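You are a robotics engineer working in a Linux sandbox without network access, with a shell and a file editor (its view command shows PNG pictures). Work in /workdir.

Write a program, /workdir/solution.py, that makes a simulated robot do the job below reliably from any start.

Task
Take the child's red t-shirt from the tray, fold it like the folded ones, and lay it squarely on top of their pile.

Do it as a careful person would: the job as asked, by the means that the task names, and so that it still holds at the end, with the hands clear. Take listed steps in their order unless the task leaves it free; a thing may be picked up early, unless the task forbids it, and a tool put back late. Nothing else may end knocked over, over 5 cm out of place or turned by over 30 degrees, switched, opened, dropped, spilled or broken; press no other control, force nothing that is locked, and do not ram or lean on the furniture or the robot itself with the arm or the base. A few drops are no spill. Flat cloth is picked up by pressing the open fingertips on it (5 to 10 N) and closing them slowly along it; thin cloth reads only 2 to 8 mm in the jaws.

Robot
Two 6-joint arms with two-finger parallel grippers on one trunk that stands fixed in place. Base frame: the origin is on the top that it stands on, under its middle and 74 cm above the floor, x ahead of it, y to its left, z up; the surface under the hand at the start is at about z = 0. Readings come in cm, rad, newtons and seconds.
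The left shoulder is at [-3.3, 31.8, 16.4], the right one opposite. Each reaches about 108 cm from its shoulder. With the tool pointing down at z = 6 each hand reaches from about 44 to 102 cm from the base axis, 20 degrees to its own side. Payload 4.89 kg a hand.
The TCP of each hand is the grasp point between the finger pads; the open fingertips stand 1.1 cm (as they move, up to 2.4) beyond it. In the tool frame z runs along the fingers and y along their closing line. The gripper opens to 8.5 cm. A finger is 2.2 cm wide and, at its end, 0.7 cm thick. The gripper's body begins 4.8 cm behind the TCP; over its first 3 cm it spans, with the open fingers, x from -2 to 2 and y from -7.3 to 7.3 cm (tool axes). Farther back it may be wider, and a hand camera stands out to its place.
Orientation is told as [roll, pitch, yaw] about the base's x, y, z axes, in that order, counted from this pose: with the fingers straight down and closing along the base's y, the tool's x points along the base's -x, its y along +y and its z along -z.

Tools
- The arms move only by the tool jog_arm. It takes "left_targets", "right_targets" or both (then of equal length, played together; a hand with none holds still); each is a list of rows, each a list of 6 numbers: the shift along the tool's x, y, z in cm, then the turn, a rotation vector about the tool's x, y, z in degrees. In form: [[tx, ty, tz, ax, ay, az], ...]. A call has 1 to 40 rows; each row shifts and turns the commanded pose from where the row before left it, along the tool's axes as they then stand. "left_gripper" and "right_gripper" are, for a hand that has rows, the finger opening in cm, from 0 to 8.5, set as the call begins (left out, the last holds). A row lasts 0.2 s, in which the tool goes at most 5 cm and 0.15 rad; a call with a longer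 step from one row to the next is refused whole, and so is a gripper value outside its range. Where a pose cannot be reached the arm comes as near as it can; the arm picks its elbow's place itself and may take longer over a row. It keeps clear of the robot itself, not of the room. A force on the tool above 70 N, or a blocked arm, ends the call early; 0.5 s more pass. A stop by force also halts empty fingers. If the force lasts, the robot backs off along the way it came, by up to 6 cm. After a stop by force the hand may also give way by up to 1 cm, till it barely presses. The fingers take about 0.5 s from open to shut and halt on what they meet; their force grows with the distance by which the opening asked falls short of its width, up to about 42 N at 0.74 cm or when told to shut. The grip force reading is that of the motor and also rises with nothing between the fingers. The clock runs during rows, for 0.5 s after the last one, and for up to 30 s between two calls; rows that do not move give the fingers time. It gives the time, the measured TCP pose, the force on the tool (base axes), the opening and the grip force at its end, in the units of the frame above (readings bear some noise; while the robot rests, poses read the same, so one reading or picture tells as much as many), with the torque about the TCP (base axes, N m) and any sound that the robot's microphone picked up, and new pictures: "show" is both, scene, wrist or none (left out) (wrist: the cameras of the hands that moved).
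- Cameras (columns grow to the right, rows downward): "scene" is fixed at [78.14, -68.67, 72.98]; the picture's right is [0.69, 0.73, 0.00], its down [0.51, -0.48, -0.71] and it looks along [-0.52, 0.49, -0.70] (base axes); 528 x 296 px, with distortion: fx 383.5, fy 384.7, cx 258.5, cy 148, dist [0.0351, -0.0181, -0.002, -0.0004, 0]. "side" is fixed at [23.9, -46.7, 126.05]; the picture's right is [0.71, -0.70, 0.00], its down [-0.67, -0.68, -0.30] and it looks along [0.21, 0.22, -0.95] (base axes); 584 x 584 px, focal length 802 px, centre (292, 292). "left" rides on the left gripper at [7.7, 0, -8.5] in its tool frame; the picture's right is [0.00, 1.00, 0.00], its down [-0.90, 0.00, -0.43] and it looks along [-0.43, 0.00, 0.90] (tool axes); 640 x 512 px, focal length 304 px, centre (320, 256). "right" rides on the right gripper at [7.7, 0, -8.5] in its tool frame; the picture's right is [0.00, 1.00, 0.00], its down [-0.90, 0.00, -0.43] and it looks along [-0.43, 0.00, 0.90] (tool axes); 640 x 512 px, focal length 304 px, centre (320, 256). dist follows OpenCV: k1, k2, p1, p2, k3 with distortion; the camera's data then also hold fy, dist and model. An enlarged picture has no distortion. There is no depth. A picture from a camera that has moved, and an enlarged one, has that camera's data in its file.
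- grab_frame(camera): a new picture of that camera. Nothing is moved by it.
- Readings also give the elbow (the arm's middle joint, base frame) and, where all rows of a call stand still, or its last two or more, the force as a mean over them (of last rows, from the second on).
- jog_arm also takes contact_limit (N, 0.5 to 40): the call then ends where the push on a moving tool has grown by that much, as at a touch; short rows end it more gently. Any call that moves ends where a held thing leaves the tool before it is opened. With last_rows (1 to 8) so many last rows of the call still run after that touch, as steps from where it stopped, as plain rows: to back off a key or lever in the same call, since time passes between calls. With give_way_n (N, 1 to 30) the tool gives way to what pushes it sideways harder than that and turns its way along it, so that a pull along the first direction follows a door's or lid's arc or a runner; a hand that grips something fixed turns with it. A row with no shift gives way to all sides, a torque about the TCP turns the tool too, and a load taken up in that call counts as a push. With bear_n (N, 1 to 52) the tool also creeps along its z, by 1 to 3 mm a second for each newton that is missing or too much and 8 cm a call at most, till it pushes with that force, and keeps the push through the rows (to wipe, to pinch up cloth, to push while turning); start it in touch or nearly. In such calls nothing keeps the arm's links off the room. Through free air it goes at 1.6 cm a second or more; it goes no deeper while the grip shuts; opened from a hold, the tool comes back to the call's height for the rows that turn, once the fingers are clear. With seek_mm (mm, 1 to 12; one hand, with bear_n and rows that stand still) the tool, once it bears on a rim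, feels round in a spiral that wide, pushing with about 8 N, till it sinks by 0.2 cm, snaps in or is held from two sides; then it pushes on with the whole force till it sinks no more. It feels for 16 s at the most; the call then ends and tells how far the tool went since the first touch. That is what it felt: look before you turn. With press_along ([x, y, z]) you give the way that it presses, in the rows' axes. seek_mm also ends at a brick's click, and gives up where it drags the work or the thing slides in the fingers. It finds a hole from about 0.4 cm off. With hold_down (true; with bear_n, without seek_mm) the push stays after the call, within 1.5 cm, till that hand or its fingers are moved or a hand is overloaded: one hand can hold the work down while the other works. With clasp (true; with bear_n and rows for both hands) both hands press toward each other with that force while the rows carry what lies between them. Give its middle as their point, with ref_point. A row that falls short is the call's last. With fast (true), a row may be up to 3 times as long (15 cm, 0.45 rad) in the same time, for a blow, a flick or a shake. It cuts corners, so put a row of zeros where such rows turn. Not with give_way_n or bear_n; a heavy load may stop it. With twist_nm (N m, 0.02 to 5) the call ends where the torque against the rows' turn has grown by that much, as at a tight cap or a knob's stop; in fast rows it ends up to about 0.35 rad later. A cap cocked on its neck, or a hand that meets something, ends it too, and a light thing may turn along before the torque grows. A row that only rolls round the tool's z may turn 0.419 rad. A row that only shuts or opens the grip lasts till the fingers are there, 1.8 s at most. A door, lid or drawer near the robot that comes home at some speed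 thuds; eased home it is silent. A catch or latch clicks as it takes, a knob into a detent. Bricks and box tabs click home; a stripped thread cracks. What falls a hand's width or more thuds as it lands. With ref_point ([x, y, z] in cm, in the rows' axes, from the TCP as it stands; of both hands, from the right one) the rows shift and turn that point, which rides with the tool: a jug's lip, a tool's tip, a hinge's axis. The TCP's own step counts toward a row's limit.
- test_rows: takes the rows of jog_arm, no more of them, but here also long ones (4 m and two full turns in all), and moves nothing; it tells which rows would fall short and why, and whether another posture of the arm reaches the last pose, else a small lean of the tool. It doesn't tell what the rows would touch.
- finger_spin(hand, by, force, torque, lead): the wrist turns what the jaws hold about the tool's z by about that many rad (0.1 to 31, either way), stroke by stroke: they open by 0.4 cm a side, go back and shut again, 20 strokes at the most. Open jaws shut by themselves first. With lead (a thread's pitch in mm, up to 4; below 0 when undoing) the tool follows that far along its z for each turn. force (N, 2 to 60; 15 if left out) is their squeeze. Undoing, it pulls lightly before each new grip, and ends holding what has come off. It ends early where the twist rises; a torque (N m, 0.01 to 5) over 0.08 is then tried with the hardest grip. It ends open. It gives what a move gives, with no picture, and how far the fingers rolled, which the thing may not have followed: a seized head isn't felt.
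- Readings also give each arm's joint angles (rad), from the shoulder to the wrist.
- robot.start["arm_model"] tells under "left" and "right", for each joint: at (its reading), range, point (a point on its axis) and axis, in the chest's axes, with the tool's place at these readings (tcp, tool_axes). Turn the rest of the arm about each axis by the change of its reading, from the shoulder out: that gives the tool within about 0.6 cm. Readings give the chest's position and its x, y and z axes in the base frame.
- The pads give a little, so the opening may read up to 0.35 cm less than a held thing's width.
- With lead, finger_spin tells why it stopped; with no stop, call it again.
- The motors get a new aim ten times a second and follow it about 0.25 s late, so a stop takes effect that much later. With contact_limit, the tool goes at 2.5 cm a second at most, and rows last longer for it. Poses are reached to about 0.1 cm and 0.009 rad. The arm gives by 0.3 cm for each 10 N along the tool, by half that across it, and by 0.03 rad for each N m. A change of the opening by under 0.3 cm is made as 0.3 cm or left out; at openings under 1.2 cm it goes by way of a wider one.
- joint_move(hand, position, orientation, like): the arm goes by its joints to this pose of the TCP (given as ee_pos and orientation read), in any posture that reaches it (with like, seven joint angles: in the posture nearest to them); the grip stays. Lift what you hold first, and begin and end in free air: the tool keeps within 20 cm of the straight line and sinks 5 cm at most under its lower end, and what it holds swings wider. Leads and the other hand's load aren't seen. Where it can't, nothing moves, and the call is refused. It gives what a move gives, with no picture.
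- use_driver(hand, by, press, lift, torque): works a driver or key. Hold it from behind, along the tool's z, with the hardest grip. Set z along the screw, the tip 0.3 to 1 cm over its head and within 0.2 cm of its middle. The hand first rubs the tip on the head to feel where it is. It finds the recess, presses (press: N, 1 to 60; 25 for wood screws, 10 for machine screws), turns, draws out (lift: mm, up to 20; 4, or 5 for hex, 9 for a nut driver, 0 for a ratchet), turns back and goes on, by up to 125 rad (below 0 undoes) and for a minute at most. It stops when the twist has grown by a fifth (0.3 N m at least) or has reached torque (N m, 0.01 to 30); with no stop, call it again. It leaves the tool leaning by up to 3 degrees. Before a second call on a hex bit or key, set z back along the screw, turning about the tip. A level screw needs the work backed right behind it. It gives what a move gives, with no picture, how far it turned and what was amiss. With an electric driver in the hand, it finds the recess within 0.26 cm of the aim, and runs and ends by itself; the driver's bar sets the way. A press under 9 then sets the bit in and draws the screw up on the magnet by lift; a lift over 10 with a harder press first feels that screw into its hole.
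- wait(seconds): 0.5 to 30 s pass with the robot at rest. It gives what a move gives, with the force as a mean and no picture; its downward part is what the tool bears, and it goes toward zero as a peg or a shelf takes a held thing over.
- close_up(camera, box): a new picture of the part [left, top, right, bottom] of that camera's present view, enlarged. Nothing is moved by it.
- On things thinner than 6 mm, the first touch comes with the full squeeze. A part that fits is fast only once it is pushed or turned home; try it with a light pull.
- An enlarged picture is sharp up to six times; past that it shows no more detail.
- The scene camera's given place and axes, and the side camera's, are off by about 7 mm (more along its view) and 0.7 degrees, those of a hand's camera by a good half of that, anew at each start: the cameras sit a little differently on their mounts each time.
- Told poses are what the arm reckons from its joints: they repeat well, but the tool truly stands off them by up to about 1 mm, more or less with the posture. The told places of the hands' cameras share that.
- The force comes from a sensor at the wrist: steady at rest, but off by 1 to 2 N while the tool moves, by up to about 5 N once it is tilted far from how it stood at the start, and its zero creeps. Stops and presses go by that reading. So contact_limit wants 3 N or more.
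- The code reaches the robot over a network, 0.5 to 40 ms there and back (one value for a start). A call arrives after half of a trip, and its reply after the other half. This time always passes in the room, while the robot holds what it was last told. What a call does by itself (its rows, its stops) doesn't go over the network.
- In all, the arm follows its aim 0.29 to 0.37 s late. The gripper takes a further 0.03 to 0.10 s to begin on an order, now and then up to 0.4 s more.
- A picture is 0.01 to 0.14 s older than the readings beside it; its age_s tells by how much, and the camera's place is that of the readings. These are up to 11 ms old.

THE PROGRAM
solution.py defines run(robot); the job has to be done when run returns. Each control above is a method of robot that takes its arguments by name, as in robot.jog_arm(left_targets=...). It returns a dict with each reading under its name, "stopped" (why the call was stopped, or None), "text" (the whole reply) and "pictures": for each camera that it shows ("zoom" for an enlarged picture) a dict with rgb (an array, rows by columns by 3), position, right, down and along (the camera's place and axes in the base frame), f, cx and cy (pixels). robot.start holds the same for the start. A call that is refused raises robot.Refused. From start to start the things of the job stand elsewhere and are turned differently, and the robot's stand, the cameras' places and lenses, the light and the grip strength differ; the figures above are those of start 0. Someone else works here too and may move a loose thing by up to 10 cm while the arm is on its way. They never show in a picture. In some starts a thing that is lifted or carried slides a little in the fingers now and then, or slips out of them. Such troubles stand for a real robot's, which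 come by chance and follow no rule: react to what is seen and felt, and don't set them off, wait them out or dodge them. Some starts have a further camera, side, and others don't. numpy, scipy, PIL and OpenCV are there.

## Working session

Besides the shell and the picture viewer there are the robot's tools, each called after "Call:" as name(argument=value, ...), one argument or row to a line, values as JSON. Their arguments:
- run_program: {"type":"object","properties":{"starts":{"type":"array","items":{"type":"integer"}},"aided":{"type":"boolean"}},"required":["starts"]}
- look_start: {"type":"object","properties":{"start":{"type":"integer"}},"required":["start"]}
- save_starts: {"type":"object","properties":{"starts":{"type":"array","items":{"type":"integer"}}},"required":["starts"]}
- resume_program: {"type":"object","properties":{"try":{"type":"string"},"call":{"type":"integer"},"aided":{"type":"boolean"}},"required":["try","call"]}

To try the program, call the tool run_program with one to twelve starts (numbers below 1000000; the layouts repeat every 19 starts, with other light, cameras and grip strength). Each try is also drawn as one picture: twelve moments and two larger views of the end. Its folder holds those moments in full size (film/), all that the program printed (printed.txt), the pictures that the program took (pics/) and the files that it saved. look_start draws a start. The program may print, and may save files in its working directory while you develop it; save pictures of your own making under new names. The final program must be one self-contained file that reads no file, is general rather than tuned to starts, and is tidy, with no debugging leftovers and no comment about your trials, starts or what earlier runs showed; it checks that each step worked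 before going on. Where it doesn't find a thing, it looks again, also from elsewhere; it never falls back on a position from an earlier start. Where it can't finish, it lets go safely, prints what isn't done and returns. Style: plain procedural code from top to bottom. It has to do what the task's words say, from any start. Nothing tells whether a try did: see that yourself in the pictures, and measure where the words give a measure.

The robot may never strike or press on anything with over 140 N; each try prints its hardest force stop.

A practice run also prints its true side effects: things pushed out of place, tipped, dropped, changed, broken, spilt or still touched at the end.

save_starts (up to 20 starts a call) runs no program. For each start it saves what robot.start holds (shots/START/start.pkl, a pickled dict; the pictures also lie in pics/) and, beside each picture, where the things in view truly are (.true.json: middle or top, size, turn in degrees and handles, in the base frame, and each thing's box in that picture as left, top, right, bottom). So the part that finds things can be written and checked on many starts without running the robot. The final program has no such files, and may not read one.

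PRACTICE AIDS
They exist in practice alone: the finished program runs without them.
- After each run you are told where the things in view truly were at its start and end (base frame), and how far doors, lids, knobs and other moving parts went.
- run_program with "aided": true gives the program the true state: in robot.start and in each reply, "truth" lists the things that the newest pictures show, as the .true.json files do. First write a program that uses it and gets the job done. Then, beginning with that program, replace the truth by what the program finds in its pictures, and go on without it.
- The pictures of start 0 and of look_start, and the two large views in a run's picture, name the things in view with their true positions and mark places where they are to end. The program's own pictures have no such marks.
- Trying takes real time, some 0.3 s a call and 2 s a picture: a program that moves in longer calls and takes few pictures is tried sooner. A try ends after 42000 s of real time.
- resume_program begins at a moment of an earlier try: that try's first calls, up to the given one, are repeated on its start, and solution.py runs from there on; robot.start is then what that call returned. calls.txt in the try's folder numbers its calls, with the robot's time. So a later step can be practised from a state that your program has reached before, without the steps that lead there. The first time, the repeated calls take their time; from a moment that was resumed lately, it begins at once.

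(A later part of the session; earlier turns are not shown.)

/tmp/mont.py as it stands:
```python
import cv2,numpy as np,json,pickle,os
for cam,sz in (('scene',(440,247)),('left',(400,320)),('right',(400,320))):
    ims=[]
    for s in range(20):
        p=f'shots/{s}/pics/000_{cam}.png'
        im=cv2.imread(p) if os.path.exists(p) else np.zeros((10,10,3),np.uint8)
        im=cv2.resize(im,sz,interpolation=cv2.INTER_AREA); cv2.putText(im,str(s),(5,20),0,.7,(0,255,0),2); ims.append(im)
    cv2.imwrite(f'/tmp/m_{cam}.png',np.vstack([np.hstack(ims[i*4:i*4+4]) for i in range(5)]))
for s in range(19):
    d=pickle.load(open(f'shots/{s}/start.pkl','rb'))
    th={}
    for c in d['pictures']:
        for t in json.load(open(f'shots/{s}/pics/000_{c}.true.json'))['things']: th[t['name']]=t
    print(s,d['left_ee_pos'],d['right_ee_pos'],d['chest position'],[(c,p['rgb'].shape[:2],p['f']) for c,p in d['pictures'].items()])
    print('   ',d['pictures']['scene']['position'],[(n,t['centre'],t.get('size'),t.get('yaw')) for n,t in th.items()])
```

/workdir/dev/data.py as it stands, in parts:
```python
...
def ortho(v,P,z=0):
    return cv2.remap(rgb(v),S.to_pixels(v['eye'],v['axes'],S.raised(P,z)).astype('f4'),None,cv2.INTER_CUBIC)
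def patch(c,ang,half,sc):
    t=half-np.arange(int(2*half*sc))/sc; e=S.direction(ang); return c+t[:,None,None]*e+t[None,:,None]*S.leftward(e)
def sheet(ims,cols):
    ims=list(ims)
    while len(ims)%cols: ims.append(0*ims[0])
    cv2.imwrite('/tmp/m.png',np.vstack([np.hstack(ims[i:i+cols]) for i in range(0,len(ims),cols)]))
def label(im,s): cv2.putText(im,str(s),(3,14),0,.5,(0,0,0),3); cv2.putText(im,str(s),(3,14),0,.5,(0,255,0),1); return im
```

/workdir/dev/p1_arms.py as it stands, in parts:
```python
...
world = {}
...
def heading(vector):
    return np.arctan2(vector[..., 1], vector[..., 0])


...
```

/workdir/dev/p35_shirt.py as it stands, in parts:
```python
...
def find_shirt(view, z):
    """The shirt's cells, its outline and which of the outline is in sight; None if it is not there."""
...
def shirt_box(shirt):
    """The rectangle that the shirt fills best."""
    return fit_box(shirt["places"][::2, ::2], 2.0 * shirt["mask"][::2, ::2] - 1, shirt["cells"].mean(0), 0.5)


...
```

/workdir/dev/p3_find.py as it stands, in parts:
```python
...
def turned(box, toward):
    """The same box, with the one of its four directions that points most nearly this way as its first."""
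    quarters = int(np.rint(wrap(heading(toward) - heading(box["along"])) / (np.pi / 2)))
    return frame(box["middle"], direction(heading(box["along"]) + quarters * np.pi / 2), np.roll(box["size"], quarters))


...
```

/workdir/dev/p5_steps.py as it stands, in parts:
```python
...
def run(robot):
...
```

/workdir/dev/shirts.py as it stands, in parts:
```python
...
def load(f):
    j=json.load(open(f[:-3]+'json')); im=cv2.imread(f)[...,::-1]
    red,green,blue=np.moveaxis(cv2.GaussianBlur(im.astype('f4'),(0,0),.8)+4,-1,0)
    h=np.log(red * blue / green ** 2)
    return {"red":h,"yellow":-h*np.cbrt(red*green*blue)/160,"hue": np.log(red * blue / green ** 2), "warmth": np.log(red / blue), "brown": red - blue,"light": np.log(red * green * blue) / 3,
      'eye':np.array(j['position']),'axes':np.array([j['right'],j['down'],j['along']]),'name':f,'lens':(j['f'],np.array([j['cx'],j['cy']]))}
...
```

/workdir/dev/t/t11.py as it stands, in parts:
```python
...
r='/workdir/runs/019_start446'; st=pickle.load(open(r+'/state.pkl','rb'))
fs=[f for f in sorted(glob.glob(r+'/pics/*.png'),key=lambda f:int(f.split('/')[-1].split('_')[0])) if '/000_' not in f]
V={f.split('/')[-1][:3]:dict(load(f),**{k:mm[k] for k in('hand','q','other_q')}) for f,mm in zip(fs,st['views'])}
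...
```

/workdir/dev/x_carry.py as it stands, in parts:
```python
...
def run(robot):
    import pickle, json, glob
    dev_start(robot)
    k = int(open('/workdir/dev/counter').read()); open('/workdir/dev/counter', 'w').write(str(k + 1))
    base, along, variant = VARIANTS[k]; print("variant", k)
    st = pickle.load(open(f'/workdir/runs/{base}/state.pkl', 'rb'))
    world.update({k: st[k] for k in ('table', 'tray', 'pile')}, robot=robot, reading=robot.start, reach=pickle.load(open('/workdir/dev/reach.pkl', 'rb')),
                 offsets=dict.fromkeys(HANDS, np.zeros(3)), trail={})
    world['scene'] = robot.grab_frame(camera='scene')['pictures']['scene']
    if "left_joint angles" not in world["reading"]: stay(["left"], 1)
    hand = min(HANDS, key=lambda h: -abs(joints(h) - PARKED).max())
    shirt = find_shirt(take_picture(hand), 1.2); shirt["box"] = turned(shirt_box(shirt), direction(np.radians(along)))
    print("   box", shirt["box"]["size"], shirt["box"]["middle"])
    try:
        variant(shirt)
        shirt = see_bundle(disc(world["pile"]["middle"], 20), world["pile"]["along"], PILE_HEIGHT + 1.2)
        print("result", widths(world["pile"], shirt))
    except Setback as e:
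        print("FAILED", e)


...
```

```bash
cd /workdir; for r in 553 554 556 557; do echo == $r; grep -v -E "option|apart|folding|hover" runs/035_start$r/log.txt | cut -c1-220; ls runs/035_start$r/pics | tail -12 | tr '\n' ' '; done
```

```text
== 553
 14.8   18    calibrate left [0.5 0.1] 0.9
 31.9   35    calibrate right [0.2 0.1] 0.76
 57.3   63    pile (array([-17.5,  49.2]), array([22.3, 18.4]), np.float64(46.0))
 61.0  436    planned 27.8
 61.0  436 pass sleeves 1 [[26.7, 1.2], [45.6, -5.3]] relay -1 [-34.  16.] -105
112.3  593    pinch [('left', 0.41, [26.8, 1.2, 3.0], 0), ('right', 0.37, [45.6, -5.2, 3.0], 0)]
132.9  954    planned 90.3
132.9  954 pass sleeves 1 [[-54.8, 20.7], [-13.3, 9.6]] sleeves -1 [-46.  26.] 125
171.6 1049    pinch [('left', 0.41, [-13.3, 9.6, 2.6], 0), ('right', 0.37, [-54.8, 20.7, 2.3], 0)]
186.9 1195    planned 79.2
186.9 1195 pass hem 1 [[-22.6, 13.0], [-45.4, -1.7]] hem 1 [-22.   2.] -45
206.9 1328    pinch [('left', 0.37, [-22.7, 12.9, 2.6], 0), ('right', 0.41, [-45.4, -1.6, 2.6], 0)]
223.2 1495    flat? [42.2 32.5] [2.7 4.5] [-3.2 -1.1] 1.1 1328.1875
223.2 1495    neck [62, 40, 23, 19, 31, 54, 60, 64, 89, 78, 60, 51, 40, 35, 28, 30, 34, 26, 35, 53, 55, 52, 57, 61, 59, 48, 53, 56, 41, 35, 42, 41, 39, 42, 34, 49]
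223.2 1496 fold [-31.1  36.7] [-42.9  25.2] ['left'] 1.0
245.1 1586    pinch [('left', 0.41, [-31.2, 36.6, 2.7], 0)]
253.5 1648    sides 1 sleeve 9.2 -15.4/8.5 -20.8/8.6 -19.6/8.8 -15.8/10.0 -16.3/13.4 -15.9/15.1 -15.8/14.9 v 0.0 41.8
253.5 1648 fold [-12.2  13.1] [-19.    7.5] ['left'] 6.3
265.5 1676    pinch [('left', 0.37, [-12.2, 13.1, 2.6], 0)]
273.4 1706    sides 1 hem 9.4 -15.3/8.6 -20.8/8.6 -15.8/8.8 -16.1/9.2 -16.2/9.1 -15.8/8.6 -15.7/7.8 v 0.1 42.4
273.4 1707 fold [-54.3   8.7] [-41.   23.2] ['left'] 1.0
282.3 1734    pinch [('left', 0.37, [-54.4, 8.7, 2.7], 0)]
290.9 1775    sides -1 sleeve 9.1 -9.0/8.5 -9.8/8.6 -9.3/8.8 -10.4/9.3 -13.6/9.2 -16.3/8.5 -9.9/7.6 v 0.2 42.7
290.9 1775 fold [-33.8  -5.3] [-25.3   0.6] ['left'] 12.1
306.0 1804    pinch [('left', 0.33, [-33.9, -5.4, 2.6], 0)]
314.4 1859    sides -1 hem 9.7 -9.2/8.3 -9.7/8.6 -9.2/9.0 -8.9/9.5 -8.8/9.3 -8.8/8.3 -9.0/7.4 v 0.0 43.0
314.4 1859    collar 7.4 31.0
342.9 2001    pinch [('left', 0.81, [-42.5, 33.1, 2.8], 1), ('right', 0.37, [-53.0, 22.1, 2.7], 15)]
354.0 2091    box [23.64875292 18.5       ] -9.5/8.0 -8.9/8.7 -8.9/9.0 -9.9/9.1 -10.8/9.4 -9.3/9.5 -9.2/9.2 v -11.8 12.2
356.9 2094    pile (array([-17.3,  49.3]), array([22.3, 18.4]), np.float64(45.0))
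359.6 2097    board [-17.8  50. ] 43.5 1.0
359.6 2097    slide [-25.5 -20.8] 81.5
359.6 2098       drag left [13.1 11.1] lean 29 bearing -45 lag 0.0 flip 1 share 0.57 room 1.1
382.4 2115    press left [ 0.08 -0.   -0.03] [4.0, -6.0, 23.2]
388.1 2124    slid [-0.03  0.33 -0.06] [6.8, 7.3, 15.4]
392.7 2130    board [-34.5  44.4] 97.7 0.95
392.7 2130    board [-34.4  44.3] 97.8 0.94
392.7 2130    board [-16.2  57.6] 41.6 0.25
392.7 2130       expected [-34.1  44.9] 100.6
392.7 2130    slide [ -8.8 -15.1] 27.3
392.7 2130       drag left [ 13.1 -11.1] lean 29 bearing 14 lag 0.0 flip 1 share 0.60 room 0.9
399.7 2137    press left [-0.03  0.03 -0.02] [4.1, -2.2, 18.7]
402.8 2142    slid [ 0.08  0.28 -0.03] [6.9, 5.4, 12.8]
407.5 2147    board [-41.9  36.3] 109.7 0.94
407.5 2147    board [-41.8  36.2] 109.9 0.94
407.5 2147    board [-41.9  36.2] 109.6 0.94
407.5 2147       expected [-42.1  36.3] 108.9
407.5 2147    slide [-1.4 -7. ] 15.3
407.5 2147       drag left [13.1 11.1] lean 29 bearing 59 lag 0.0 flip 1 share 1.00 room 1.3
427.1 2163    press left [-0.04 -0.02 -0.13] [3.4, 0.4, 17.3]
429.0 2166    slid [-0.05  0.22 -0.14] [1.1, 6.4, 14.5]
433.8 2171    board [-43.1  30.8] 128.4 0.99
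433.8 2171    board [-43.3  30.8] 128.3 0.99
433.8 2171    board [-43.3  30.8] 128.3 0.99
433.8 2171       expected [-43.   30.5] 129.3
433.8 2171    slide [-0.1 -1.5] -3.4
435.1 2173    pile (array([-42.7,  30.9]), array([22.3 , 18.15]), np.float64(131.0))
435.1 2174 carry 30.1 [23.6 18.5]
457.8 2254    pinch [('left', 0.7, [-25.8, 17.6, 3.4], 0), ('right', 0.78, [-36.6, 7.5, 3.4], 0)]
474.5 2418    box [22.87708349 19.5       ] -9.7/9.3 -9.8/10.3 -9.8/10.1 -11.1/10.0 -10.2/9.6 -9.8/8.5 -9.6/9.2 v -11.4 11.8
474.5 2418    result -8.7/10.1 -8.8/11.2 -9.0/10.9 -10.3/10.8 -9.5/10.4 -9.1/9.2 -8.8/9.9 v -11.2 12.0
474.5 2418    slide [25.4 19.2] -85.0
474.5 2419       drag left [-13.1  11.1] lean 29 bearing 0 lag 0.0 flip 1 share 0.62 room 1.7
493.6 2435    press left [ 0.05  0.02 -0.14] [0.6, 3.5, 15.4]
496.9 2443    slid [-0.34 -0.42 -0.13] [-5.0, -8.8, 15.0]
501.2 2453    board [-42.   54.1] 119.9 0.53
501.2 2453    board [-42.   54.1] 119.9 0.53
501.2 2453    board [-31.2  31.1] 119.5 0.31
501.2 2453       expected [-41.8  54.5] 120.8
501.2 2453    slide [24.2 -4.1] -76.5
501.2 2453       drag left [13.1 11.1] lean 29 bearing -59 lag 0.0 flip 1 share 1.00 room 1.7
520.8 2471    press left [-0.04  0.04 -0.07] [9.3, -2.8, 23.3]
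528.6 2508    slid [-0.31  0.34 -0.02] [-7.4, 2.4, 13.7]
533.2 2517    board [-12.9  50.2] 60.7 0.88
533.2 2517    board [-17.7  52.9] 59.6 0.43
533.2 2517    board [-35.9  64.5] 152.8 0.21
533.2 2517       expected [-16.2  49.9] 48.8
533.2 2517    slide [-4.8 -0.1] -17.2
533.2 2517       drag left [-13.1 -11.1] lean 29 bearing -45 lag 0.0 flip 1 share 1.00 room 1.7
544.4 2575    press left [-0.04 -0.04 -0.05] [0.2, 1.8, 16.1]
546.9 2597    slid [ 0.17 -0.08 -0.07] [6.8, -2.6, 15.1]
552.4 2617    board [-18.1  50.4] 46.0 0.96
552.4 2617    board [-17.9  50.5] 45.3 0.96
552.4 2617    board [-17.9  50.5] 45.5 0.96
552.4 2617       expected [-17.9  50. ] 43.9
552.4 2617    slide [ 0.2 -0.4] -2.1
215_left.json 215_left.png 216_right.json 216_right.png 222_left.json 222_left.png 234_left.json 234_left.png 246_left.json 246_left.png 256_left.json 256_left.png == 554
 14.1   18    calibrate left [0.  0.3] 0.89
 31.2   34    calibrate right [ 0.  -0.1] 0.76
 56.5   62    pile (array([-14. ,  50.7]), array([22.55, 18.65]), np.float64(54.0))
 60.5  210    planned 23.0
 60.5  210 pass sleeves 1 [[31.0, 2.5], [49.8, -4.4]] relay -1 [-34.  16.] -105
112.1  340    pinch [('left', 0.45, [31.1, 2.5, 3.1], 0), ('right', 0.45, [49.8, -4.4, 3.0], 0)]
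133.2  695    planned 93.7
133.2  695 pass sleeves 1 [[-55.6, 21.9], [-14.4, 9.2]] sleeves -1 [-44.  26.] 125
197.3  892    pinch [('left', 0.51, [-14.4, 9.1, 2.7], 0), ('right', 0.27, [-55.7, 22.0, 2.4], 0)]
213.8 1034    planned 84.1
213.8 1034 pass hem 1 [[-17.3, 13.4], [-38.6, -3.4]] hem 1 [-20.   4.] -40
233.0 1145    pinch [('left', 0.39, [-17.4, 13.3, 2.6], 1), ('right', 0.39, [-38.5, -3.3, 2.7], 0)]
249.1 1320    flat? [39.8 32. ] [2.7 4.2] [-3.3 -2.4] 0.9 1257.4375
249.1 1322    planned 91.9
249.1 1322 pass hem 1 [[-12.6, 13.2], [-28.3, -6.0]] hem 1 [-20.   4.] -40
269.4 1449    pinch [('left', 0.39, [-12.7, 13.1, 2.6], 0), ('right', 0.69, [-28.2, -5.8, 2.8], 1)]
286.6 1667    flat? [40.1 32.5] [1.7 5. ] [-1.9 -3.9] 1.2 1275.1875
286.6 1668    planned 93.8
286.6 1668 pass hem 1 [[-10.6, 12.9], [-27.2, -4.8]] hem 1 [-20.   4.] -40
304.1 1731    pinch [('left', 0.45, [-10.7, 12.8, 2.6], 0), ('right', 0.51, [-26.8, -5.1, 2.7], 15)]
319.9 1822    flat? [42.5 32.5] [3.7 3.9] [-3.  -2.5] 2.9 1322.8125
319.9 1822    neck [30, 22, 28, 35, 37, 48, 54, 94, 70, 49, 52, 34, 25, 22, 28, 38, 38, 27, 24, 32, 31, 26, 23, 29, 30, 29, 31, 32, 38, 31, 29, 43, 42, 38, 34, 30]
319.9 1823 fold [-32.2  39.2] [-43.5  25.7] ['left'] 1.0
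341.4 1863    pinch [('left', 0.39, [-32.2, 39.2, 2.6], 0)]
350.0 1931    sides 1 sleeve 9.3 -15.3/7.6 -19.9/7.6 -15.5/7.6 -15.8/9.5 -16.2/12.5 -15.9/14.1 -15.3/14.3 v -0.2 42.6
350.0 1931 fold [-12.  17.] [-16.9  12.3] ['left'] 3.9
358.6 1966    pinch [('left', 0.36, [-12.0, 16.9, 2.6], 1)]
366.4 2008    sides 1 hem 9.5 -15.6/7.6 -20.3/7.5 -15.5/7.6 -15.8/7.5 -15.9/9.9 -15.5/9.9 -14.5/9.5 v -0.2 42.7
366.4 2008 fold [-53.4  10.4] [-41.8  23.1] ['left'] 1.0
380.3 2052    pinch [('left', 0.45, [-53.4, 10.5, 2.7], 0)]
389.0 2101    sides -1 sleeve 9.9 -9.3/7.6 -10.2/7.6 -10.5/7.7 -11.6/7.7 -13.8/9.9 -14.7/9.7 -15.1/9.4 v -0.1 42.4
389.0 2101 fold [-30.   -3.1] [-23.7   3.9] ['left'] 13.3
400.2 2128    pinch [('left', 0.24, [-30.4, -2.7, 2.8], 15)]
409.1 2159    sides -1 hem 9.3 -9.8/7.2 -10.1/7.7 -9.5/8.1 -9.4/8.2 -9.3/9.6 -8.7/9.7 -8.7/9.2 v -0.3 42.7
409.1 2159    collar 7.1 58.6
432.8 2218    pinch [('left', 0.36, [-45.2, 34.6, 2.8], 0), ('right', 0.36, [-54.3, 23.1, 2.6], 15)]
444.1 2291    box [22.50429507 18.        ] -8.1/7.6 -8.9/8.0 -9.2/9.2 -9.9/9.0 -10.3/9.6 -8.7/9.6 -8.5/9.6 v -11.3 11.5
447.1 2294    pile (array([-13.8,  50.5]), array([22.8, 18.9]), np.float64(54.0))
454.4 2304    board [-14.1  51.1] 52.6 0.87
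454.4 2304    slide [-33.7 -22.5] 81.4
454.4 2304       drag left [ 13.1 -11.1] lean 29 bearing 74 lag 0.0 flip -1 share 0.67 room 1.0
478.9 2322    press left [ 0.03  0.04 -0.05] [4.5, -3.5, 19.3]
486.0 2334    slid [ 0.13  0.04 -0.01] [9.0, 4.4, 14.0]
493.6 2341    board [-38.9  40.9] 110.0 0.92
493.6 2341    board [-38.9  41. ] 110.1 0.92
493.6 2341    board [-15.3  46.5] 20.7 0.37
493.6 2341       expected [-44.7  43.7] 91.2
493.6 2341    slide [ -8.9 -12.5] 23.9
493.6 2341       drag left [13.1 11.1] lean 29 bearing 74 lag 0.0 flip 1 share 1.00 room 0.8
513.7 2356    press left [ 0.03 -0.05  0.01] [4.7, 2.8, 14.4]
518.0 2363    slid [-0.07  0.21 -0.02] [2.9, 7.4, 15.9]
522.6 2368    board [-47.9  32. ] 143.3 0.96
522.6 2368    board [-47.8  32. ] 143.1 0.96
522.6 2368    board [-47.9  32. ] 143.1 0.96
522.6 2368       expected [-47.8  31.9] 145.1
522.6 2368    slide [ 0.1 -3.5] -9.1
522.6 2369       drag left [-13.1 -11.1] lean 29 bearing -29 lag 0.0 flip 1 share 1.00 room 1.7
530.9 2376    press left [-0.   -0.03 -0.02] [2.3, 3.7, 21.7]
532.4 2379    slid [-0.02  0.19 -0.02] [-2.1, 7.6, 16.4]
537.0 2384    board [-47.7  29.3] 134.3 0.97
537.0 2384    board [-47.8  29.3] 134.0 0.97
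537.0 2384    board [-47.8  29.3] 134.3 0.97
537.0 2384       expected [-47.7  28.9] 132.8
537.0 2384    slide [-0.  -0.7] -0.3
537.0 2385    pile (array([-47.5,  29.6]), array([22.55, 18.65]), np.float64(136.0))
537.0 2386 carry 33.2 [22.5 18. ]
562.6 2476    pinch [('left', 0.72, [-26.5, 20.9, 3.4], 0), ('right', 0.69, [-36.1, 9.6, 3.3], 15)]
580.0 2677    box [22.29823878 20.5       ] -9.6/10.4 -10.6/10.1 -10.5/10.3 -10.3/10.2 -9.0/10.3 -8.8/9.8 -7.8/9.3 v -11.1 11.5
580.0 2677    result -9.8/11.1 -10.0/10.7 -10.1/10.8 -9.8/10.6 -8.4/10.5 -8.5/9.9 -7.1/9.4 v -10.5 12.2
580.0 2677    slide [33.7 21.8] -81.7
580.0 2678       drag left [-13.1 -11.1] lean 29 bearing -59 lag 1.0 flip -1 share 1.00 room 1.0
600.8 2696    press left [-0.01  0.01 -0.02] [1.8, 5.6, 22.6]
606.3 2726    slid [-0.27 -0.05 -0.02] [-9.3, 2.4, 14.4]
611.7 2735    board [-31.5  33.2] 140.3 0.73
611.7 2735    board [-31.5  33.1] 140.3 0.74
611.7 2736    board [-37.6  38.4] 140.0 0.31
611.7 2736       expected [-30.4  32.9] 143.0
611.7 2736    slide [17.4 18. ] -87.7
611.7 2736       drag left [13.1 11.1] lean 29 bearing 74 lag 0.0 flip 1 share 0.32 room 1.7
623.0 2747    press left [-0.05  0.01  0.  ] [5.3, 4.3, 22.8]
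626.1 2754    slid [-0.27 -0.23 -0.02] [-0.9, -3.3, 15.5]
630.7 2764    board [-29.3  41.3] 114.2 0.83
630.7 2764    board [-29.3  41.3] 114.3 0.84
630.7 2764    board [-29.2  41.4] 114.2 0.84
630.7 2764       expected [-29.5  41.3] 111.9
630.7 2764    slide [15.1  9.7] -61.6
630.7 2764       drag left [ 13.1 -11.1] lean 29 bearing 29 lag 0.0 flip 1 share 0.86 room 1.7
649.0 2777    press left [-0.11  0.05 -0.01] [5.5, -1.0, 17.0]
654.5 2788    slid [-0.19  0.14 -0.03] [-3.9, 3.2, 15.9]
659.1 2798    board [-17.   49.3] 68.6 0.75
659.1 2798    board [-17.   49.3] 68.2 0.75
659.1 2798    board [-20.4  50.7] 68.8 0.45
659.1 2798       expected [-14.   46.1] 79.6
659.1 2798    slide [2.9 1.7] -16.0
659.1 2798       drag left [13.1 11.1] lean 29 bearing 0 lag 0.0 flip 1 share 1.00 room 1.7
666.2 2805    press left [ 0.04  0.05 -0.01] [5.5, -2.8, 17.3]
668.3 2808    slid [-0.31 -0.01 -0.01] [-5.3, -1.6, 15.2]
672.9 2815    board [-13.3  51. ] 55.1 0.84
672.9 2815    board [-13.2  51.1] 56.1 0.84
672.9 2815    board [-13.3  50.9] 55.7 0.84
672.9 2815       expected [-13.3  51.1] 55.3
672.9 2815    slide [-0.9 -0.1] -3.5
245_right.json 245_right.png 251_left.json 251_left.png 263_left.json 263_left.png 273_left.json 273_left.png 284_left.json 284_left.png 293_left.json 293_left.png == 556
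 13.6   18    calibrate left [-0.2  0.1] 0.98
 30.8   34    calibrate right [ 0.5 -0.1] 0.93
 43.5   47    pile (array([21.2, 15.2]), array([22.8, 18.9]), np.float64(66.0))
 46.6  498    planned 149.1
 46.6  498 pass sleeves 1 [[57.3, -26.1], [76.4, -31.3]] sleeves 1 [ 46. -26.] -55
 96.4  651    pinch [('left', 0.4, [57.3, -26.0, 3.0], 0), ('right', 0.4, [77.0, -31.5, 3.2], 15)]
117.0  975    planned 113.0
117.0  975 pass hem 1 [[22.1, -13.9], [44.4, 0.9]] hem 1 [54. -2.] 35
149.4 1090    pinch [('left', 0.23, [22.1, -14.0, 2.7], 0), ('right', 0.48, [44.7, 0.4, 2.8], 15)]
164.3 1228    flat? [44.7 33.5] [4.2 3.2] [-1.8 -3.2] 1.2 1452.6875
164.3 1229    neck [95, 56, 132, 181, 74, 37, 59, 111, 94, 56, 37, 32, 29, 27, 31, 22, 23, 24, 27, 37, 37, 27, 24, 27, 30, 23, 18, 29, 34, 24, 22, 34, 34, 28, 30, 26]
164.3 1229 fold [22.7 -5.4] [ 31.  -16.8] ['left'] 1.0
179.7 1299    pinch [('left', 0.48, [22.7, -5.5, 2.9], 0)]
187.0 1357    sides 1 sleeve 9.4 -15.5/9.1 -19.9/9.4 -19.6/9.3 -16.0/9.7 -16.0/11.2 -15.9/13.7 -14.9/15.3 v 0.2 44.5
187.0 1357 fold [44.5  7.2] [50.3  0.3] ['left'] 1.2
196.3 1388    pinch [('left', 0.32, [44.5, 7.1, 2.6], 0)]
205.7 1460    sides 1 hem 9.6 -15.8/8.8 -19.9/9.4 -19.7/9.5 -15.9/10.1 -15.9/10.0 -15.7/9.4 -15.3/9.2 v 0.1 44.6
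205.7 1461 fold [ 41.  -34.6] [ 30.2 -20.1] ['left'] 1.0
218.0 1543    pinch [('left', 0.36, [41.0, -34.7, 2.7], 0)]
226.5 1633    sides -1 sleeve 9.2 -7.8/8.7 -7.8/9.3 -8.0/9.5 -8.2/10.1 -10.8/10.1 -14.7/9.4 -10.8/9.4 v -0.2 44.6
226.5 1634 fold [ 57.8 -15.3] [56.1 -9.7] ['left'] 1.3
236.2 1661    pinch [('left', 0.36, [57.8, -15.2, 2.6], 0)]
243.6 1692    sides -1 hem 9.7 -7.8/8.6 -7.8/9.4 -7.9/9.6 -8.0/10.1 -8.2/10.0 -8.3/9.2 -9.6/8.8 v -0.1 44.8
243.6 1693    collar 6.8 193.0
265.0 1753    pinch [('left', 0.23, [18.1, -20.6, 2.8], 15), ('right', 0.44, [26.4, -31.3, 2.9], 15)]
276.5 1849    box [23.50798001 18.        ] -5.2/7.2 -8.3/9.7 -9.0/9.5 -9.3/9.1 -9.7/9.0 -9.1/8.9 -9.2/8.8 v -11.8 12.1
279.9 1852    pile (array([21. , 15.8]), array([23.05, 18.65]), np.float64(67.0))
279.9 1856 carry 45.5 [23.5 18. ]
300.4 2027    pinch [('left', 0.8, [35.9, -6.3, 3.1], 0), ('right', 0.67, [44.8, -17.6, 3.2], 0)]
322.8 2267    box [24.01465473 20.        ] -6.8/10.0 -9.9/9.9 -10.3/10.8 -10.2/9.8 -9.7/8.8 -9.7/8.5 -9.4/8.4 v -12.0 12.1
322.8 2267    result -6.8/10.0 -10.0/10.0 -10.3/10.8 -10.3/9.8 -9.8/8.8 -9.9/8.3 -9.7/8.1 v -11.3 12.8
136_right.json 136_right.png 139_left.json 139_left.png 142_left.json 142_left.png 152_left.json 152_left.png 153_right.json 153_right.png 159_right.json 159_right.png == 557
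 14.7   18    calibrate left [-0.5  0.1] 0.76
 31.9   34    calibrate right [0.3 0. ] 0.8
 56.8   62    pile (array([-22. ,  47.1]), array([22.05, 18.15]), np.float64(26.0))
 60.5  478    planned 32.6
 60.5  478 pass sleeves 1 [[25.9, 1.0], [45.5, -2.9]] relay -1 [-36.  14.] -105
116.1  714    pinch [('left', 0.4, [25.9, 1.0, 3.1], 1), ('right', 0.47, [45.6, -2.8, 3.1], 0)]
136.5 1026    planned 105.2
136.5 1026 pass sleeves 1 [[-56.0, 19.6], [-16.0, 8.2]] sleeves -1 [-56.  32.] 135
176.1 1136    pinch [('left', 0.44, [-16.0, 8.2, 2.7], 0), ('right', 0.4, [-56.0, 19.5, 2.4], 0)]
189.4 1297    planned 90.5
189.4 1297 pass hem 1 [[-31.1, 20.7], [-51.1, 4.1]] hem 1 [-22.   2.] -35
208.5 1413    pinch [('left', 0.4, [-31.2, 20.7, 2.6], 1), ('right', 0.4, [-51.1, 4.1, 2.7], 0)]
222.2 1594    flat? [41.8 32.5] [2.7 4.7] [-3.1 -1.3] 1.5 1314.0625
222.2 1595    neck [21, 15, 17, 47, 65, 73, 62, 94, 100, 65, 40, 37, 33, 36, 29, 33, 38, 39, 46, 38, 30, 37, 38, 36, 37, 40, 36, 32, 43, 43, 41, 41, 47, 38, 30, 39]
222.2 1595 fold [-34.1  31.1] [-42.8  18.7] ['left'] 1.0
243.3 1641    pinch [('left', 0.47, [-34.2, 31.0, 2.9], 0)]
251.0 1681    sides 1 sleeve 9.1 -13.4/8.8 -20.6/8.8 -20.2/8.7 -16.1/8.9 -14.9/9.5 -15.8/10.9 -15.5/12.1 v 0.1 42.3
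251.0 1681 fold [-16.1  11.9] [-21.    8.5] ['left'] 5.9
262.1 1709    pinch [('left', 0.36, [-16.2, 11.8, 2.8], 0)]
272.3 1749    sides 1 hem 9.3 -14.1/8.3 -20.7/8.7 -20.3/9.0 -16.1/9.5 -15.1/9.4 -15.3/8.3 -15.0/7.5 v 0.2 42.6
272.3 1750 fold [-54.2   2.4] [-42.9  18.8] ['left'] 1.0
281.8 1785    pinch [('left', 0.44, [-54.3, 2.5, 2.8], 0)]
290.1 1843    sides -1 sleeve 9.0 -8.4/8.2 -8.6/8.7 -8.9/8.9 -9.2/9.4 -11.2/9.3 -14.2/8.6 -14.3/7.8 v 0.1 42.1
290.1 1844 fold [-30.6  -7.4] [-25.8   0.1] ['left'] 15.7
299.6 1875    pinch [('left', 0.29, [-31.0, -7.0, 2.7], 15)]
309.8 1930    sides -1 hem 9.6 -8.6/8.2 -8.8/8.7 -9.0/8.9 -9.4/9.3 -10.1/9.1 -9.4/7.9 -8.8/6.9 v 0.1 42.1
309.8 1931    collar 6.9 38.1
333.3 2012    pinch [('left', 0.36, [-48.2, 29.5, 3.0], 16), ('right', 0.4, [-56.8, 17.2, 2.8], 15)]
344.4 2095    box [23.30860616 18.        ] -8.1/8.2 -8.1/8.7 -8.5/8.7 -9.3/9.0 -9.6/9.6 -9.5/9.4 -9.4/9.0 v -11.7 11.7
347.3 2097    pile (array([-22. ,  46.8]), array([22.05, 18.15]), np.float64(26.0))
349.8 2101    board [-22.3  47.4] 23.1 0.87
349.8 2101    slide [-23.8 -18.6] 112.9
349.8 2101       drag left [13.1 11.1] lean 29 bearing -29 lag 0.0 flip 1 share 0.54 room 1.7
370.9 2117    press left [ 0.01  0.02 -0.04] [4.2, -2.8, 22.2]
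376.7 2128    slid [ 0.03  0.37 -0.05] [7.6, 6.6, 18.7]
382.1 2134    board [-40.6  44. ] 82.3 0.99
382.1 2134    board [-40.7  44. ] 82.3 0.99
382.1 2134    board [-17.4  45.2] -1.0 0.34
382.1 2134       expected [-39.9  43.7] 85.8
382.1 2134    slide [ -5.3 -15.2] 53.7
382.1 2134       drag left [-13.1  11.1] lean 29 bearing 0 lag 0.0 flip 1 share 0.46 room 1.7
399.8 2147    press left [-0.07  0.01 -0.07] [3.0, 2.1, 15.2]
401.7 2150    slid [-0.17  0.14 -0.05] [-2.1, 7.8, 14.4]
406.2 2155    board [-42.8  36.4] 98.1 0.92
406.2 2155    board [-42.6  36.5] 97.8 0.9
406.2 2156    board [-42.7  36.4] 98.1 0.92
406.2 2156       expected [-42.  36.] 96.0
406.2 2156    slide [-3.2 -7.7] 37.9
406.2 2156       drag right [-13.1  11.1] lean 29 bearing 0 lag 0.0 flip 1 share 0.25 room 1.7
435.1 2177    press right [-0.03 -0.01  0.02] [6.0, -3.8, 17.1]
436.1 2179    slid [-0.18  0.31 -0.01] [-3.4, 6.0, 13.4]
440.6 2184    board [-42.8  34.5] 102.3 0.97
440.6 2184    board [-42.8  34.6] 102.9 0.97
440.6 2184    board [-42.8  34.6] 102.9 0.97
440.6 2184       expected [-42.6  34.1] 102.3
440.6 2184    slide [-3.2 -5.9] 33.1
440.6 2184       drag left [13.1 11.1] lean 29 bearing 74 lag 0.0 flip 1 share 1.00 room 1.7
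471.7 2208    press left [-0.01 -0.04 -0.06] [4.6, 1.1, 17.2]
475.1 2214    slid [-0.1   0.2  -0.08] [1.7, 8.8, 17.4]
479.6 2219    board [-46.4  26.8] 129.2 0.83
479.6 2219    board [-46.5  26.9] 129.1 0.84
479.6 2219    board [-46.4  26.9] 128.5 0.84
479.6 2219       expected [-46.2  27.2] 130.7
479.6 2219    slide [0.4 1.9] 7.5
479.6 2219       drag left [-13.1 -11.1] lean 29 bearing -14 lag 0.0 flip 1 share 1.00 room 1.7
488.1 2227    press left [ 0.01 -0.03 -0.03] [2.9, 4.5, 17.0]
489.4 2230    slid [-0.02 -0.35 -0.05] [0.3, -7.0, 13.5]
493.9 2235    board [-45.8  29.1] 135.0 0.88
493.9 2235    board [-45.8  29.1] 135.2 0.87
493.9 2235    board [-45.8  29. ] 134.9 0.88
493.9 2235       expected [-46.   28.9] 135.5
493.9 2235    slide [-0.2 -0.3] 1.1
495.1 2237    pile (array([-45.4,  29.4]), array([22.05, 17.9 ]), np.float64(137.0))
495.1 2238 carry 23.4 [23.3 18. ]
518.8 2316    pinch [('left', 0.68, [-30.3, 17.2, 3.4], 0), ('right', 0.68, [-38.8, 5.6, 3.3], 0)]
535.5 2497    box [22.81983568 19.        ] -9.4/8.8 -9.5/9.6 -9.3/9.5 -9.2/9.3 -9.5/9.2 -9.5/9.1 -9.2/9.3 v -11.4 11.3
535.5 2497    result -8.8/9.6 -8.9/10.2 -8.9/9.9 -9.0/9.6 -9.5/9.3 -9.4/9.0 -9.3/9.1 v -11.3 11.4
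535.5 2497    slide [23.6 18.3] -111.8
535.5 2498       drag left [13.1 11.1] lean 29 bearing 74 lag 0.0 flip 1 share 0.25 room 1.3
553.5 2512    press left [-0.03  0.05 -0.06] [3.3, 2.7, 14.5]
556.5 2519    slid [-0.32 -0.44 -0.06] [-3.4, -7.3, 16.6]
561.0 2528    board [-44.6  37.3] 109.1 0.9
561.0 2528    board [-44.6  37.3] 109.0 0.9
561.0 2528    board [-44.7  37.4] 109.0 0.9
561.0 2528       expected [-44.3  37.5] 106.5
561.0 2528    slide [22.4  9.9] -85.9
561.0 2529       drag left [ 13.1 -11.1] lean 29 bearing 14 lag 0.0 flip 1 share 0.53 room 1.3
579.8 2546    press left [-0.01  0.03 -0.06] [5.0, -1.2, 19.6]
584.2 2556    slid [-0.35  0.03 -0.03] [-8.5, 2.3, 14.0]
588.7 2567    board [-34.1  45.2] 70.8 0.86
588.7 2567    board [-34.1  45.3] 70.5 0.85
588.7 2567    board [-34.2  45.3] 70.6 0.84
588.7 2567       expected [-31.7  42.4] 82.5
588.7 2567    slide [11.9  2.1] -47.7
588.7 2567       drag left [13.1 11.1] lean 29 bearing 0 lag 0.0 flip 1 share 1.00 room 1.7
595.6 2575    press left [ 0.03 -0.01 -0.04] [4.9, -2.3, 19.5]
600.6 2587    slid [-0.43  0.31 -0.02] [-7.3, 4.4, 14.6]
604.9 2595    board [-21.   46.8] 28.6 0.73
604.9 2596    board [-21.   46.7] 28.7 0.73
604.9 2596    board [-22.7  49.7] 29.3 0.44
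604.9 2596       expected [-21.3  46.9] 26.7
604.9 2596    slide [-1.2  0.6] -5.6
236_left.json 236_left.png 237_right.json 237_right.png 243_left.json 243_left.png 255_left.json 255_left.png 266_left.json 266_left.png 275_left.json 275_left.png 
```

```bash
cd /workdir; ls runs/035_start553; python dev/mont.py 2 800 $(for r in 553 554 556 557; do ls runs/035_start$r/film/* | tail -1; done); ls runs/035_start553/film; cat dev/mont.py; cat dev/data.py | head -60
```

```text
calls.txt
film
film.png
log.txt
pics
printed.txt
solution.py
state.pkl
00_0s.png
01_26s.png
02_49s.png
03_103s.png
04_123s.png
05_168s.png
06_201s.png
07_259s.png
08_304s.png
09_389s.png
10_465s.png
11_552s.png
#!/usr/bin/env python3
import sys,cv2,numpy as np,glob,os
# usage: mont.py cols width files...
cols=int(sys.argv[1]); w=int(sys.argv[2]); fs=sys.argv[3:]
ims=[]
for f in fs:
    im=cv2.imread(f); s=w/im.shape[1]; im=cv2.resize(im,None,fx=s,fy=s,interpolation=cv2.INTER_AREA if s<1 else cv2.INTER_CUBIC)[:, :w]
    t=f.replace('runs/','').replace('/pics','').replace('.png','').replace('_start','s').replace('/workdir/','')
    cv2.putText(im,t[-34:],(3,14),0,.45,(0,0,0),3);cv2.putText(im,t[-34:],(3,14),0,.45,(0,255,0),1); ims.append(im)
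rows=[]
for i in range(0,len(ims),cols):
    r=ims[i:i+cols]; h=max(x.shape[0] for x in r); o=np.zeros((h,w*cols,3),np.uint8)
    for j,x in enumerate(r): o[:x.shape[0],j*w:j*w+x.shape[1]]=x
    rows.append(o)
cv2.imwrite('/tmp/m.png',np.vstack(rows))
import sys,pickle,glob,json,numpy as np,cv2
sys.path[:0]=['/workdir','/workdir/dev']
import solution as S
def views(lay):
    vs=pickle.load(open(glob.glob(f'/workdir/runs/01[45]_start{380+lay}/views.pkl')[0],'rb'))
    for v in vs:
        for k in('hue','warmth','light'): v[k]=v[k].astype('f4')
        v['lens']=(S.FOCAL,S.PICTURE_MIDDLE)
        v['red']=v['hue']; v['yellow']=-v['hue']*np.exp(v['light'])/160
        im=rgb(v).astype('f4'); v['brown']=im[...,2]-im[...,0]
    return vs
def truth(lay):
    o={}
    for f in glob.glob(f'/workdir/shots/{lay}/pics/*.true.json')+glob.glob(f'/workdir/runs/005_start{lay}/pics/*.true.json'):
        for t in json.load(open(f))['things']:
            n=t['name']+(' low' if t['name']=='folded t-shirt' and t['centre'][2]<3 else ''); o[n]=t
    return o
def rgb(v):
    h,w,l=v['hue'],v['warmth'],v['light']; g=l-h/3; r=l+h/6+w/2; b=l+h/6-w/2
    return np.clip(np.exp(np.dstack([b,g,r]))-4,0,255).astype('u1')
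def ortho(v,P,z=0):
    return cv2.remap(rgb(v),S.to_pixels(v['eye'],v['axes'],S.raised(P,z)).astype('f4'),None,cv2.INTER_CUBIC)
def patch(c,ang,half,sc):
    t=half-np.arange(int(2*half*sc))/sc; e=S.direction(ang); return c+t[:,None,None]*e+t[None,:,None]*S.leftward(e)
def sheet(ims,cols):
    ims=list(ims)
    while len(ims)%cols: ims.append(0*ims[0])
    cv2.imwrite('/tmp/m.png',np.vstack([np.hstack(ims[i:i+cols]) for i in range(0,len(ims),cols)]))
def label(im,s): cv2.putText(im,str(s),(3,14),0,.5,(0,0,0),3); cv2.putText(im,str(s),(3,14),0,.5,(0,255,0),1); return im
```

```bash
cd /workdir; cat > dev/fin.py <<'E'
#!/usr/bin/env python3
# fin.py cols px_per_cm run[:index]... : orthophoto of the picture taken after the lay on the pile's plane, with the pile's outline
import sys; sys.path.insert(0,'/workdir/dev')
from data import *; from shirts import load
cols,sc=int(sys.argv[1]),float(sys.argv[2]); ims=[]
for r in sys.argv[3:]:
    r,_,k=r.partition(':'); r=glob.glob('/workdir/runs/'+r.replace('_','_start',1))[0]; st=pickle.load(open(r+'/state.pkl','rb')); P=st['pile']
    fs=[f for f in sorted(glob.glob(r+'/pics/*.png'),key=lambda f:int(f.split('/')[-1].split('_')[0])) if 'zoom' not in f]
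    if not k:
        n=open(r+'/log.txt').read().split('result')[-1].count('expected'); k=-1-n
    f=fs[int(k)]
    im=ortho(load(f),patch(P['middle'],S.heading(-P['along']),17,sc),6.5)
    a=((17-P['size'][::-1]/2)*sc).astype(int); cv2.rectangle(im,tuple(a.tolist()),tuple((int(34*sc)-a).tolist()),(255,0,0),1)
    ims.append(label(im,r.split('start')[-1]+' '+f.split('/')[-1][:-4]))
sheet(ims,cols)
E
python dev/fin.py 4 11 035_553 035_554 035_556 035_557 033_532 033_533 033_536 033_540
```

```text
(no output)
```

View /tmp/m.png

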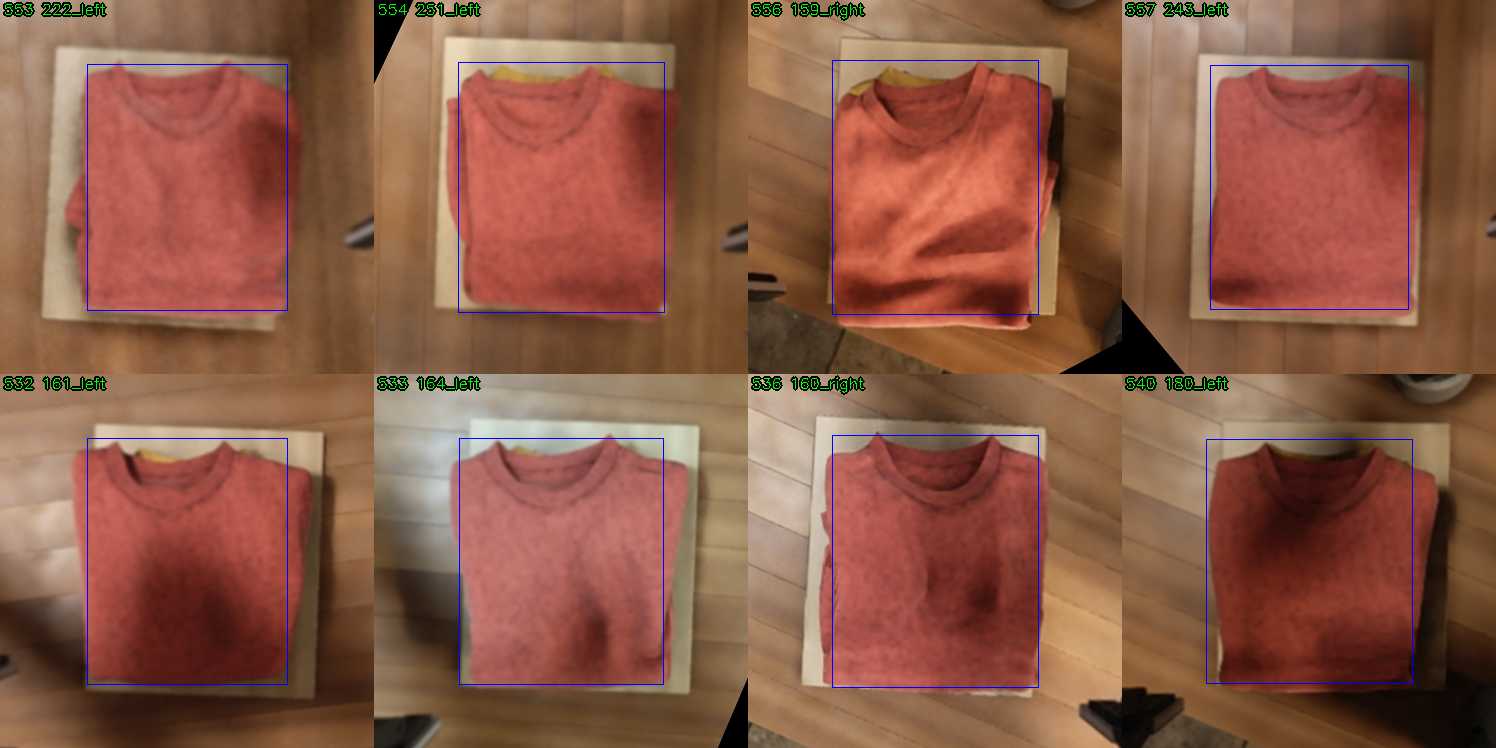

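```bash
cd /workdir; cat dev/pre.py dev/show.py; cat dev/shirts.py; for r in 035_start553 035_start554 035_start556 035_start557; do ls runs/$r/pics | grep png | sort -n | tr '\n' ' '; echo; done
```

```text
#!/usr/bin/env python3
# pre.py cols px_per_cm half run:index... : orthophotos (centred on the red patch) of chosen pictures (index in the list of non-zoom pictures)
import sys; sys.path.insert(0,'/workdir/dev')
from data import *; from shirts import load
cols,sc,half=int(sys.argv[1]),float(sys.argv[2]),float(sys.argv[3]); ims=[]
for r in sys.argv[4:]:
    r,_,ks=r.partition(':'); r=glob.glob('/workdir/runs/'+r.replace('_','_start',1))[0]; st=pickle.load(open(r+'/state.pkl','rb')); S.world['table']=st['table']
    fs=[f for f in sorted(glob.glob(r+'/pics/*.png'),key=lambda f:int(f.split('/')[-1].split('_')[0])) if 'zoom' not in f]
    for k in ks.split(','):
        f=fs[int(k)]; v=load(f); S.shown=lambda v,p,z=0:np.ones(p.shape[:-1],bool); s=S.find_shirt(dict(v,hand=0),1.2); b=S.shirt_box(s)
        ims.append(label(ortho(v,patch(b['middle'],S.heading(b['axes'][b['size'].argmax()]),half,sc),1.2),r.split('start')[-1]+' '+f.split('/')[-1][:-4]))
sheet(ims,cols)
#!/usr/bin/env python3
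# show.py cols px_per_cm half run_dir... : orthophotos of all high looks at the shirt (skips the survey and hover pictures)
import sys; sys.path.insert(0,'/workdir/dev')
from data import *; from shirts import load
cols,sc,half=int(sys.argv[1]),float(sys.argv[2]),float(sys.argv[3]); ims=[]
for r in sys.argv[4:]:
    r,_,sl=r.partition(':'); r=glob.glob('/workdir/runs/'+r.replace('_','_start'))[0]; st=pickle.load(open(r+'/state.pkl','rb')); S.world['table']=st['table']
    fs=[f for f in sorted(glob.glob(r+'/pics/*.png'),key=lambda f:int(f.split('/')[-1].split('_')[0])) if '/000_' not in f]; got=[]
    for f,m in zip(fs,st['views']):
        v=dict(load(f),**{k:m[k] for k in('hand','q','other_q')})
        if v['eye'][2]<44 or 'zoom' in f: continue
        s=S.find_shirt(v,.5)
        if not s or s['clear'].mean()<.85: continue
        c=(s['outline'].min(0)+s['outline'].max(0))/2
        if S.depth_in(st['tray'],c)>0 or abs(v['axes'][2,2])<.6: continue
        got.append(label(ortho(v,patch(c,0,half,sc),.5),r.split('start')[-1]+' '+f.split('/')[-1][:-4]+' %d,%d'%tuple(c)))
    ims+=eval('got[%s]'%sl.replace('..',':')) if sl else got
sheet(ims,cols)
"""Old top views of the shirt as views of the real program (no joint data)."""
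import sys,glob,json; sys.path[:0]=['/workdir','/workdir/dev']
import numpy as np,cv2,solution as S
def load(f):
    j=json.load(open(f[:-3]+'json')); im=cv2.imread(f)[...,::-1]
    red,green,blue=np.moveaxis(cv2.GaussianBlur(im.astype('f4'),(0,0),.8)+4,-1,0)
    h=np.log(red * blue / green ** 2)
    return {"red":h,"yellow":-h*np.cbrt(red*green*blue)/160,"hue": np.log(red * blue / green ** 2), "warmth": np.log(red / blue), "brown": red - blue,"light": np.log(red * green * blue) / 3,
      'eye':np.array(j['position']),'axes':np.array([j['right'],j['down'],j['along']]),'name':f,'lens':(j['f'],np.array([j['cx'],j['cy']]))}
def series(run): return sorted(glob.glob(f'/workdir/runs/{run}/pics/*_left.png'))[1:]
000_left.png 000_right.png 000_scene.png 000_side.png 004_left.png 007_left.png 012_right.png 015_right.png 017_right.png 020_left.png 023_left.png 026_right.png 028_left.png 031_right.png 036_left.png 056_left.png 063_left.png 075_left.png 077_left.png 081_left.png 094_left.png 095_zoom.png 100_left.png 110_left.png 113_left.png 123_left.png 125_left.png 135_left.png 137_left.png 147_left.png 152_left.png 163_left.png 165_left.png 167_left.png 180_left.png 189_left.png 200_left.png 202_left.png 207_left.png 215_left.png 216_right.png 222_left.png 234_left.png 246_left.png 256_left.png 
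000_left.png 000_right.png 000_scene.png 000_side.png 004_left.png 007_left.png 012_right.png 015_right.png 017_right.png 020_left.png 023_left.png 026_right.png 028_left.png 031_right.png 036_left.png 056_left.png 063_left.png 076_left.png 078_left.png 082_left.png 095_right.png 098_left.png 111_left.png 114_left.png 127_left.png 128_zoom.png 133_left.png 142_left.png 145_left.png 154_left.png 157_left.png 166_left.png 169_left.png 178_left.png 183_left.png 194_left.png 196_left.png 198_left.png 210_left.png 221_left.png 231_left.png 232_left.png 236_left.png 244_left.png 245_right.png 251_left.png 263_left.png 273_left.png 284_left.png 293_left.png 
000_left.png 000_right.png 000_scene.png 000_side.png 004_left.png 007_left.png 012_right.png 015_right.png 017_right.png 020_left.png 022_left.png 025_right.png 030_left.png 050_right.png 055_left.png 068_left.png 069_zoom.png 073_left.png 084_left.png 086_left.png 096_left.png 099_left.png 109_left.png 111_left.png 121_left.png 125_left.png 136_right.png 139_left.png 142_left.png 152_left.png 153_right.png 159_right.png 
000_left.png 000_right.png 000_scene.png 000_side.png 004_left.png 007_left.png 012_right.png 015_right.png 017_right.png 020_left.png 023_left.png 026_right.png 028_left.png 031_right.png 036_left.png 056_left.png 063_left.png 075_left.png 078_left.png 091_left.png 092_zoom.png 096_left.png 106_left.png 108_left.png 118_left.png 120_left.png 130_left.png 132_left.png 142_left.png 147_left.png 158_left.png 160_left.png 163_left.png 174_left.png 185_left.png 199_right.png 212_left.png 222_left.png 224_left.png 228_left.png 236_left.png 237_right.png 243_left.png 255_left.png 266_left.png 275_left.png 
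```

```bash
cd /workdir; cat > dev/pre.py <<'E'
#!/usr/bin/env python3
# pre.py cols px_per_cm half run:call,call... : orthophotos (centred on the red patch) of the pictures of these calls
import sys; sys.path.insert(0,'/workdir/dev')
from data import *; from shirts import load
cols,sc,half=int(sys.argv[1]),float(sys.argv[2]),float(sys.argv[3]); ims=[]
for r in sys.argv[4:]:
    r,_,ks=r.partition(':'); r=glob.glob('/workdir/runs/'+r.replace('_','_start',1))[0]; st=pickle.load(open(r+'/state.pkl','rb')); S.world['table']=st['table']; al=None
    for k in ks.split(','):
        f=glob.glob(r+'/pics/%03d_*.png'%int(k))[0]; v=load(f); S.shown=lambda v,p,z=0:np.ones(p.shape[:-1],bool); s=S.find_shirt(dict(v,hand=0),1.2); b=S.shirt_box(s)
        b=S.turned(b,b['axes'][b['size'].argmax()] if al is None else al); al=b['along']
        ims.append(label(ortho(v,patch(b['middle'],S.heading(al),half,sc),1.2),r.split('start')[-1]+' '+f.split('/')[-1][:-4]))
sheet(ims,cols)
E
python dev/pre.py 6 5.6 25 035_553:94,110,123,135,147,163 035_554:127,142,154,166,178,194 035_556:68,84,96,109,121,136 035_557:91,106,118,130,142,158
```

```text
(no output)
```

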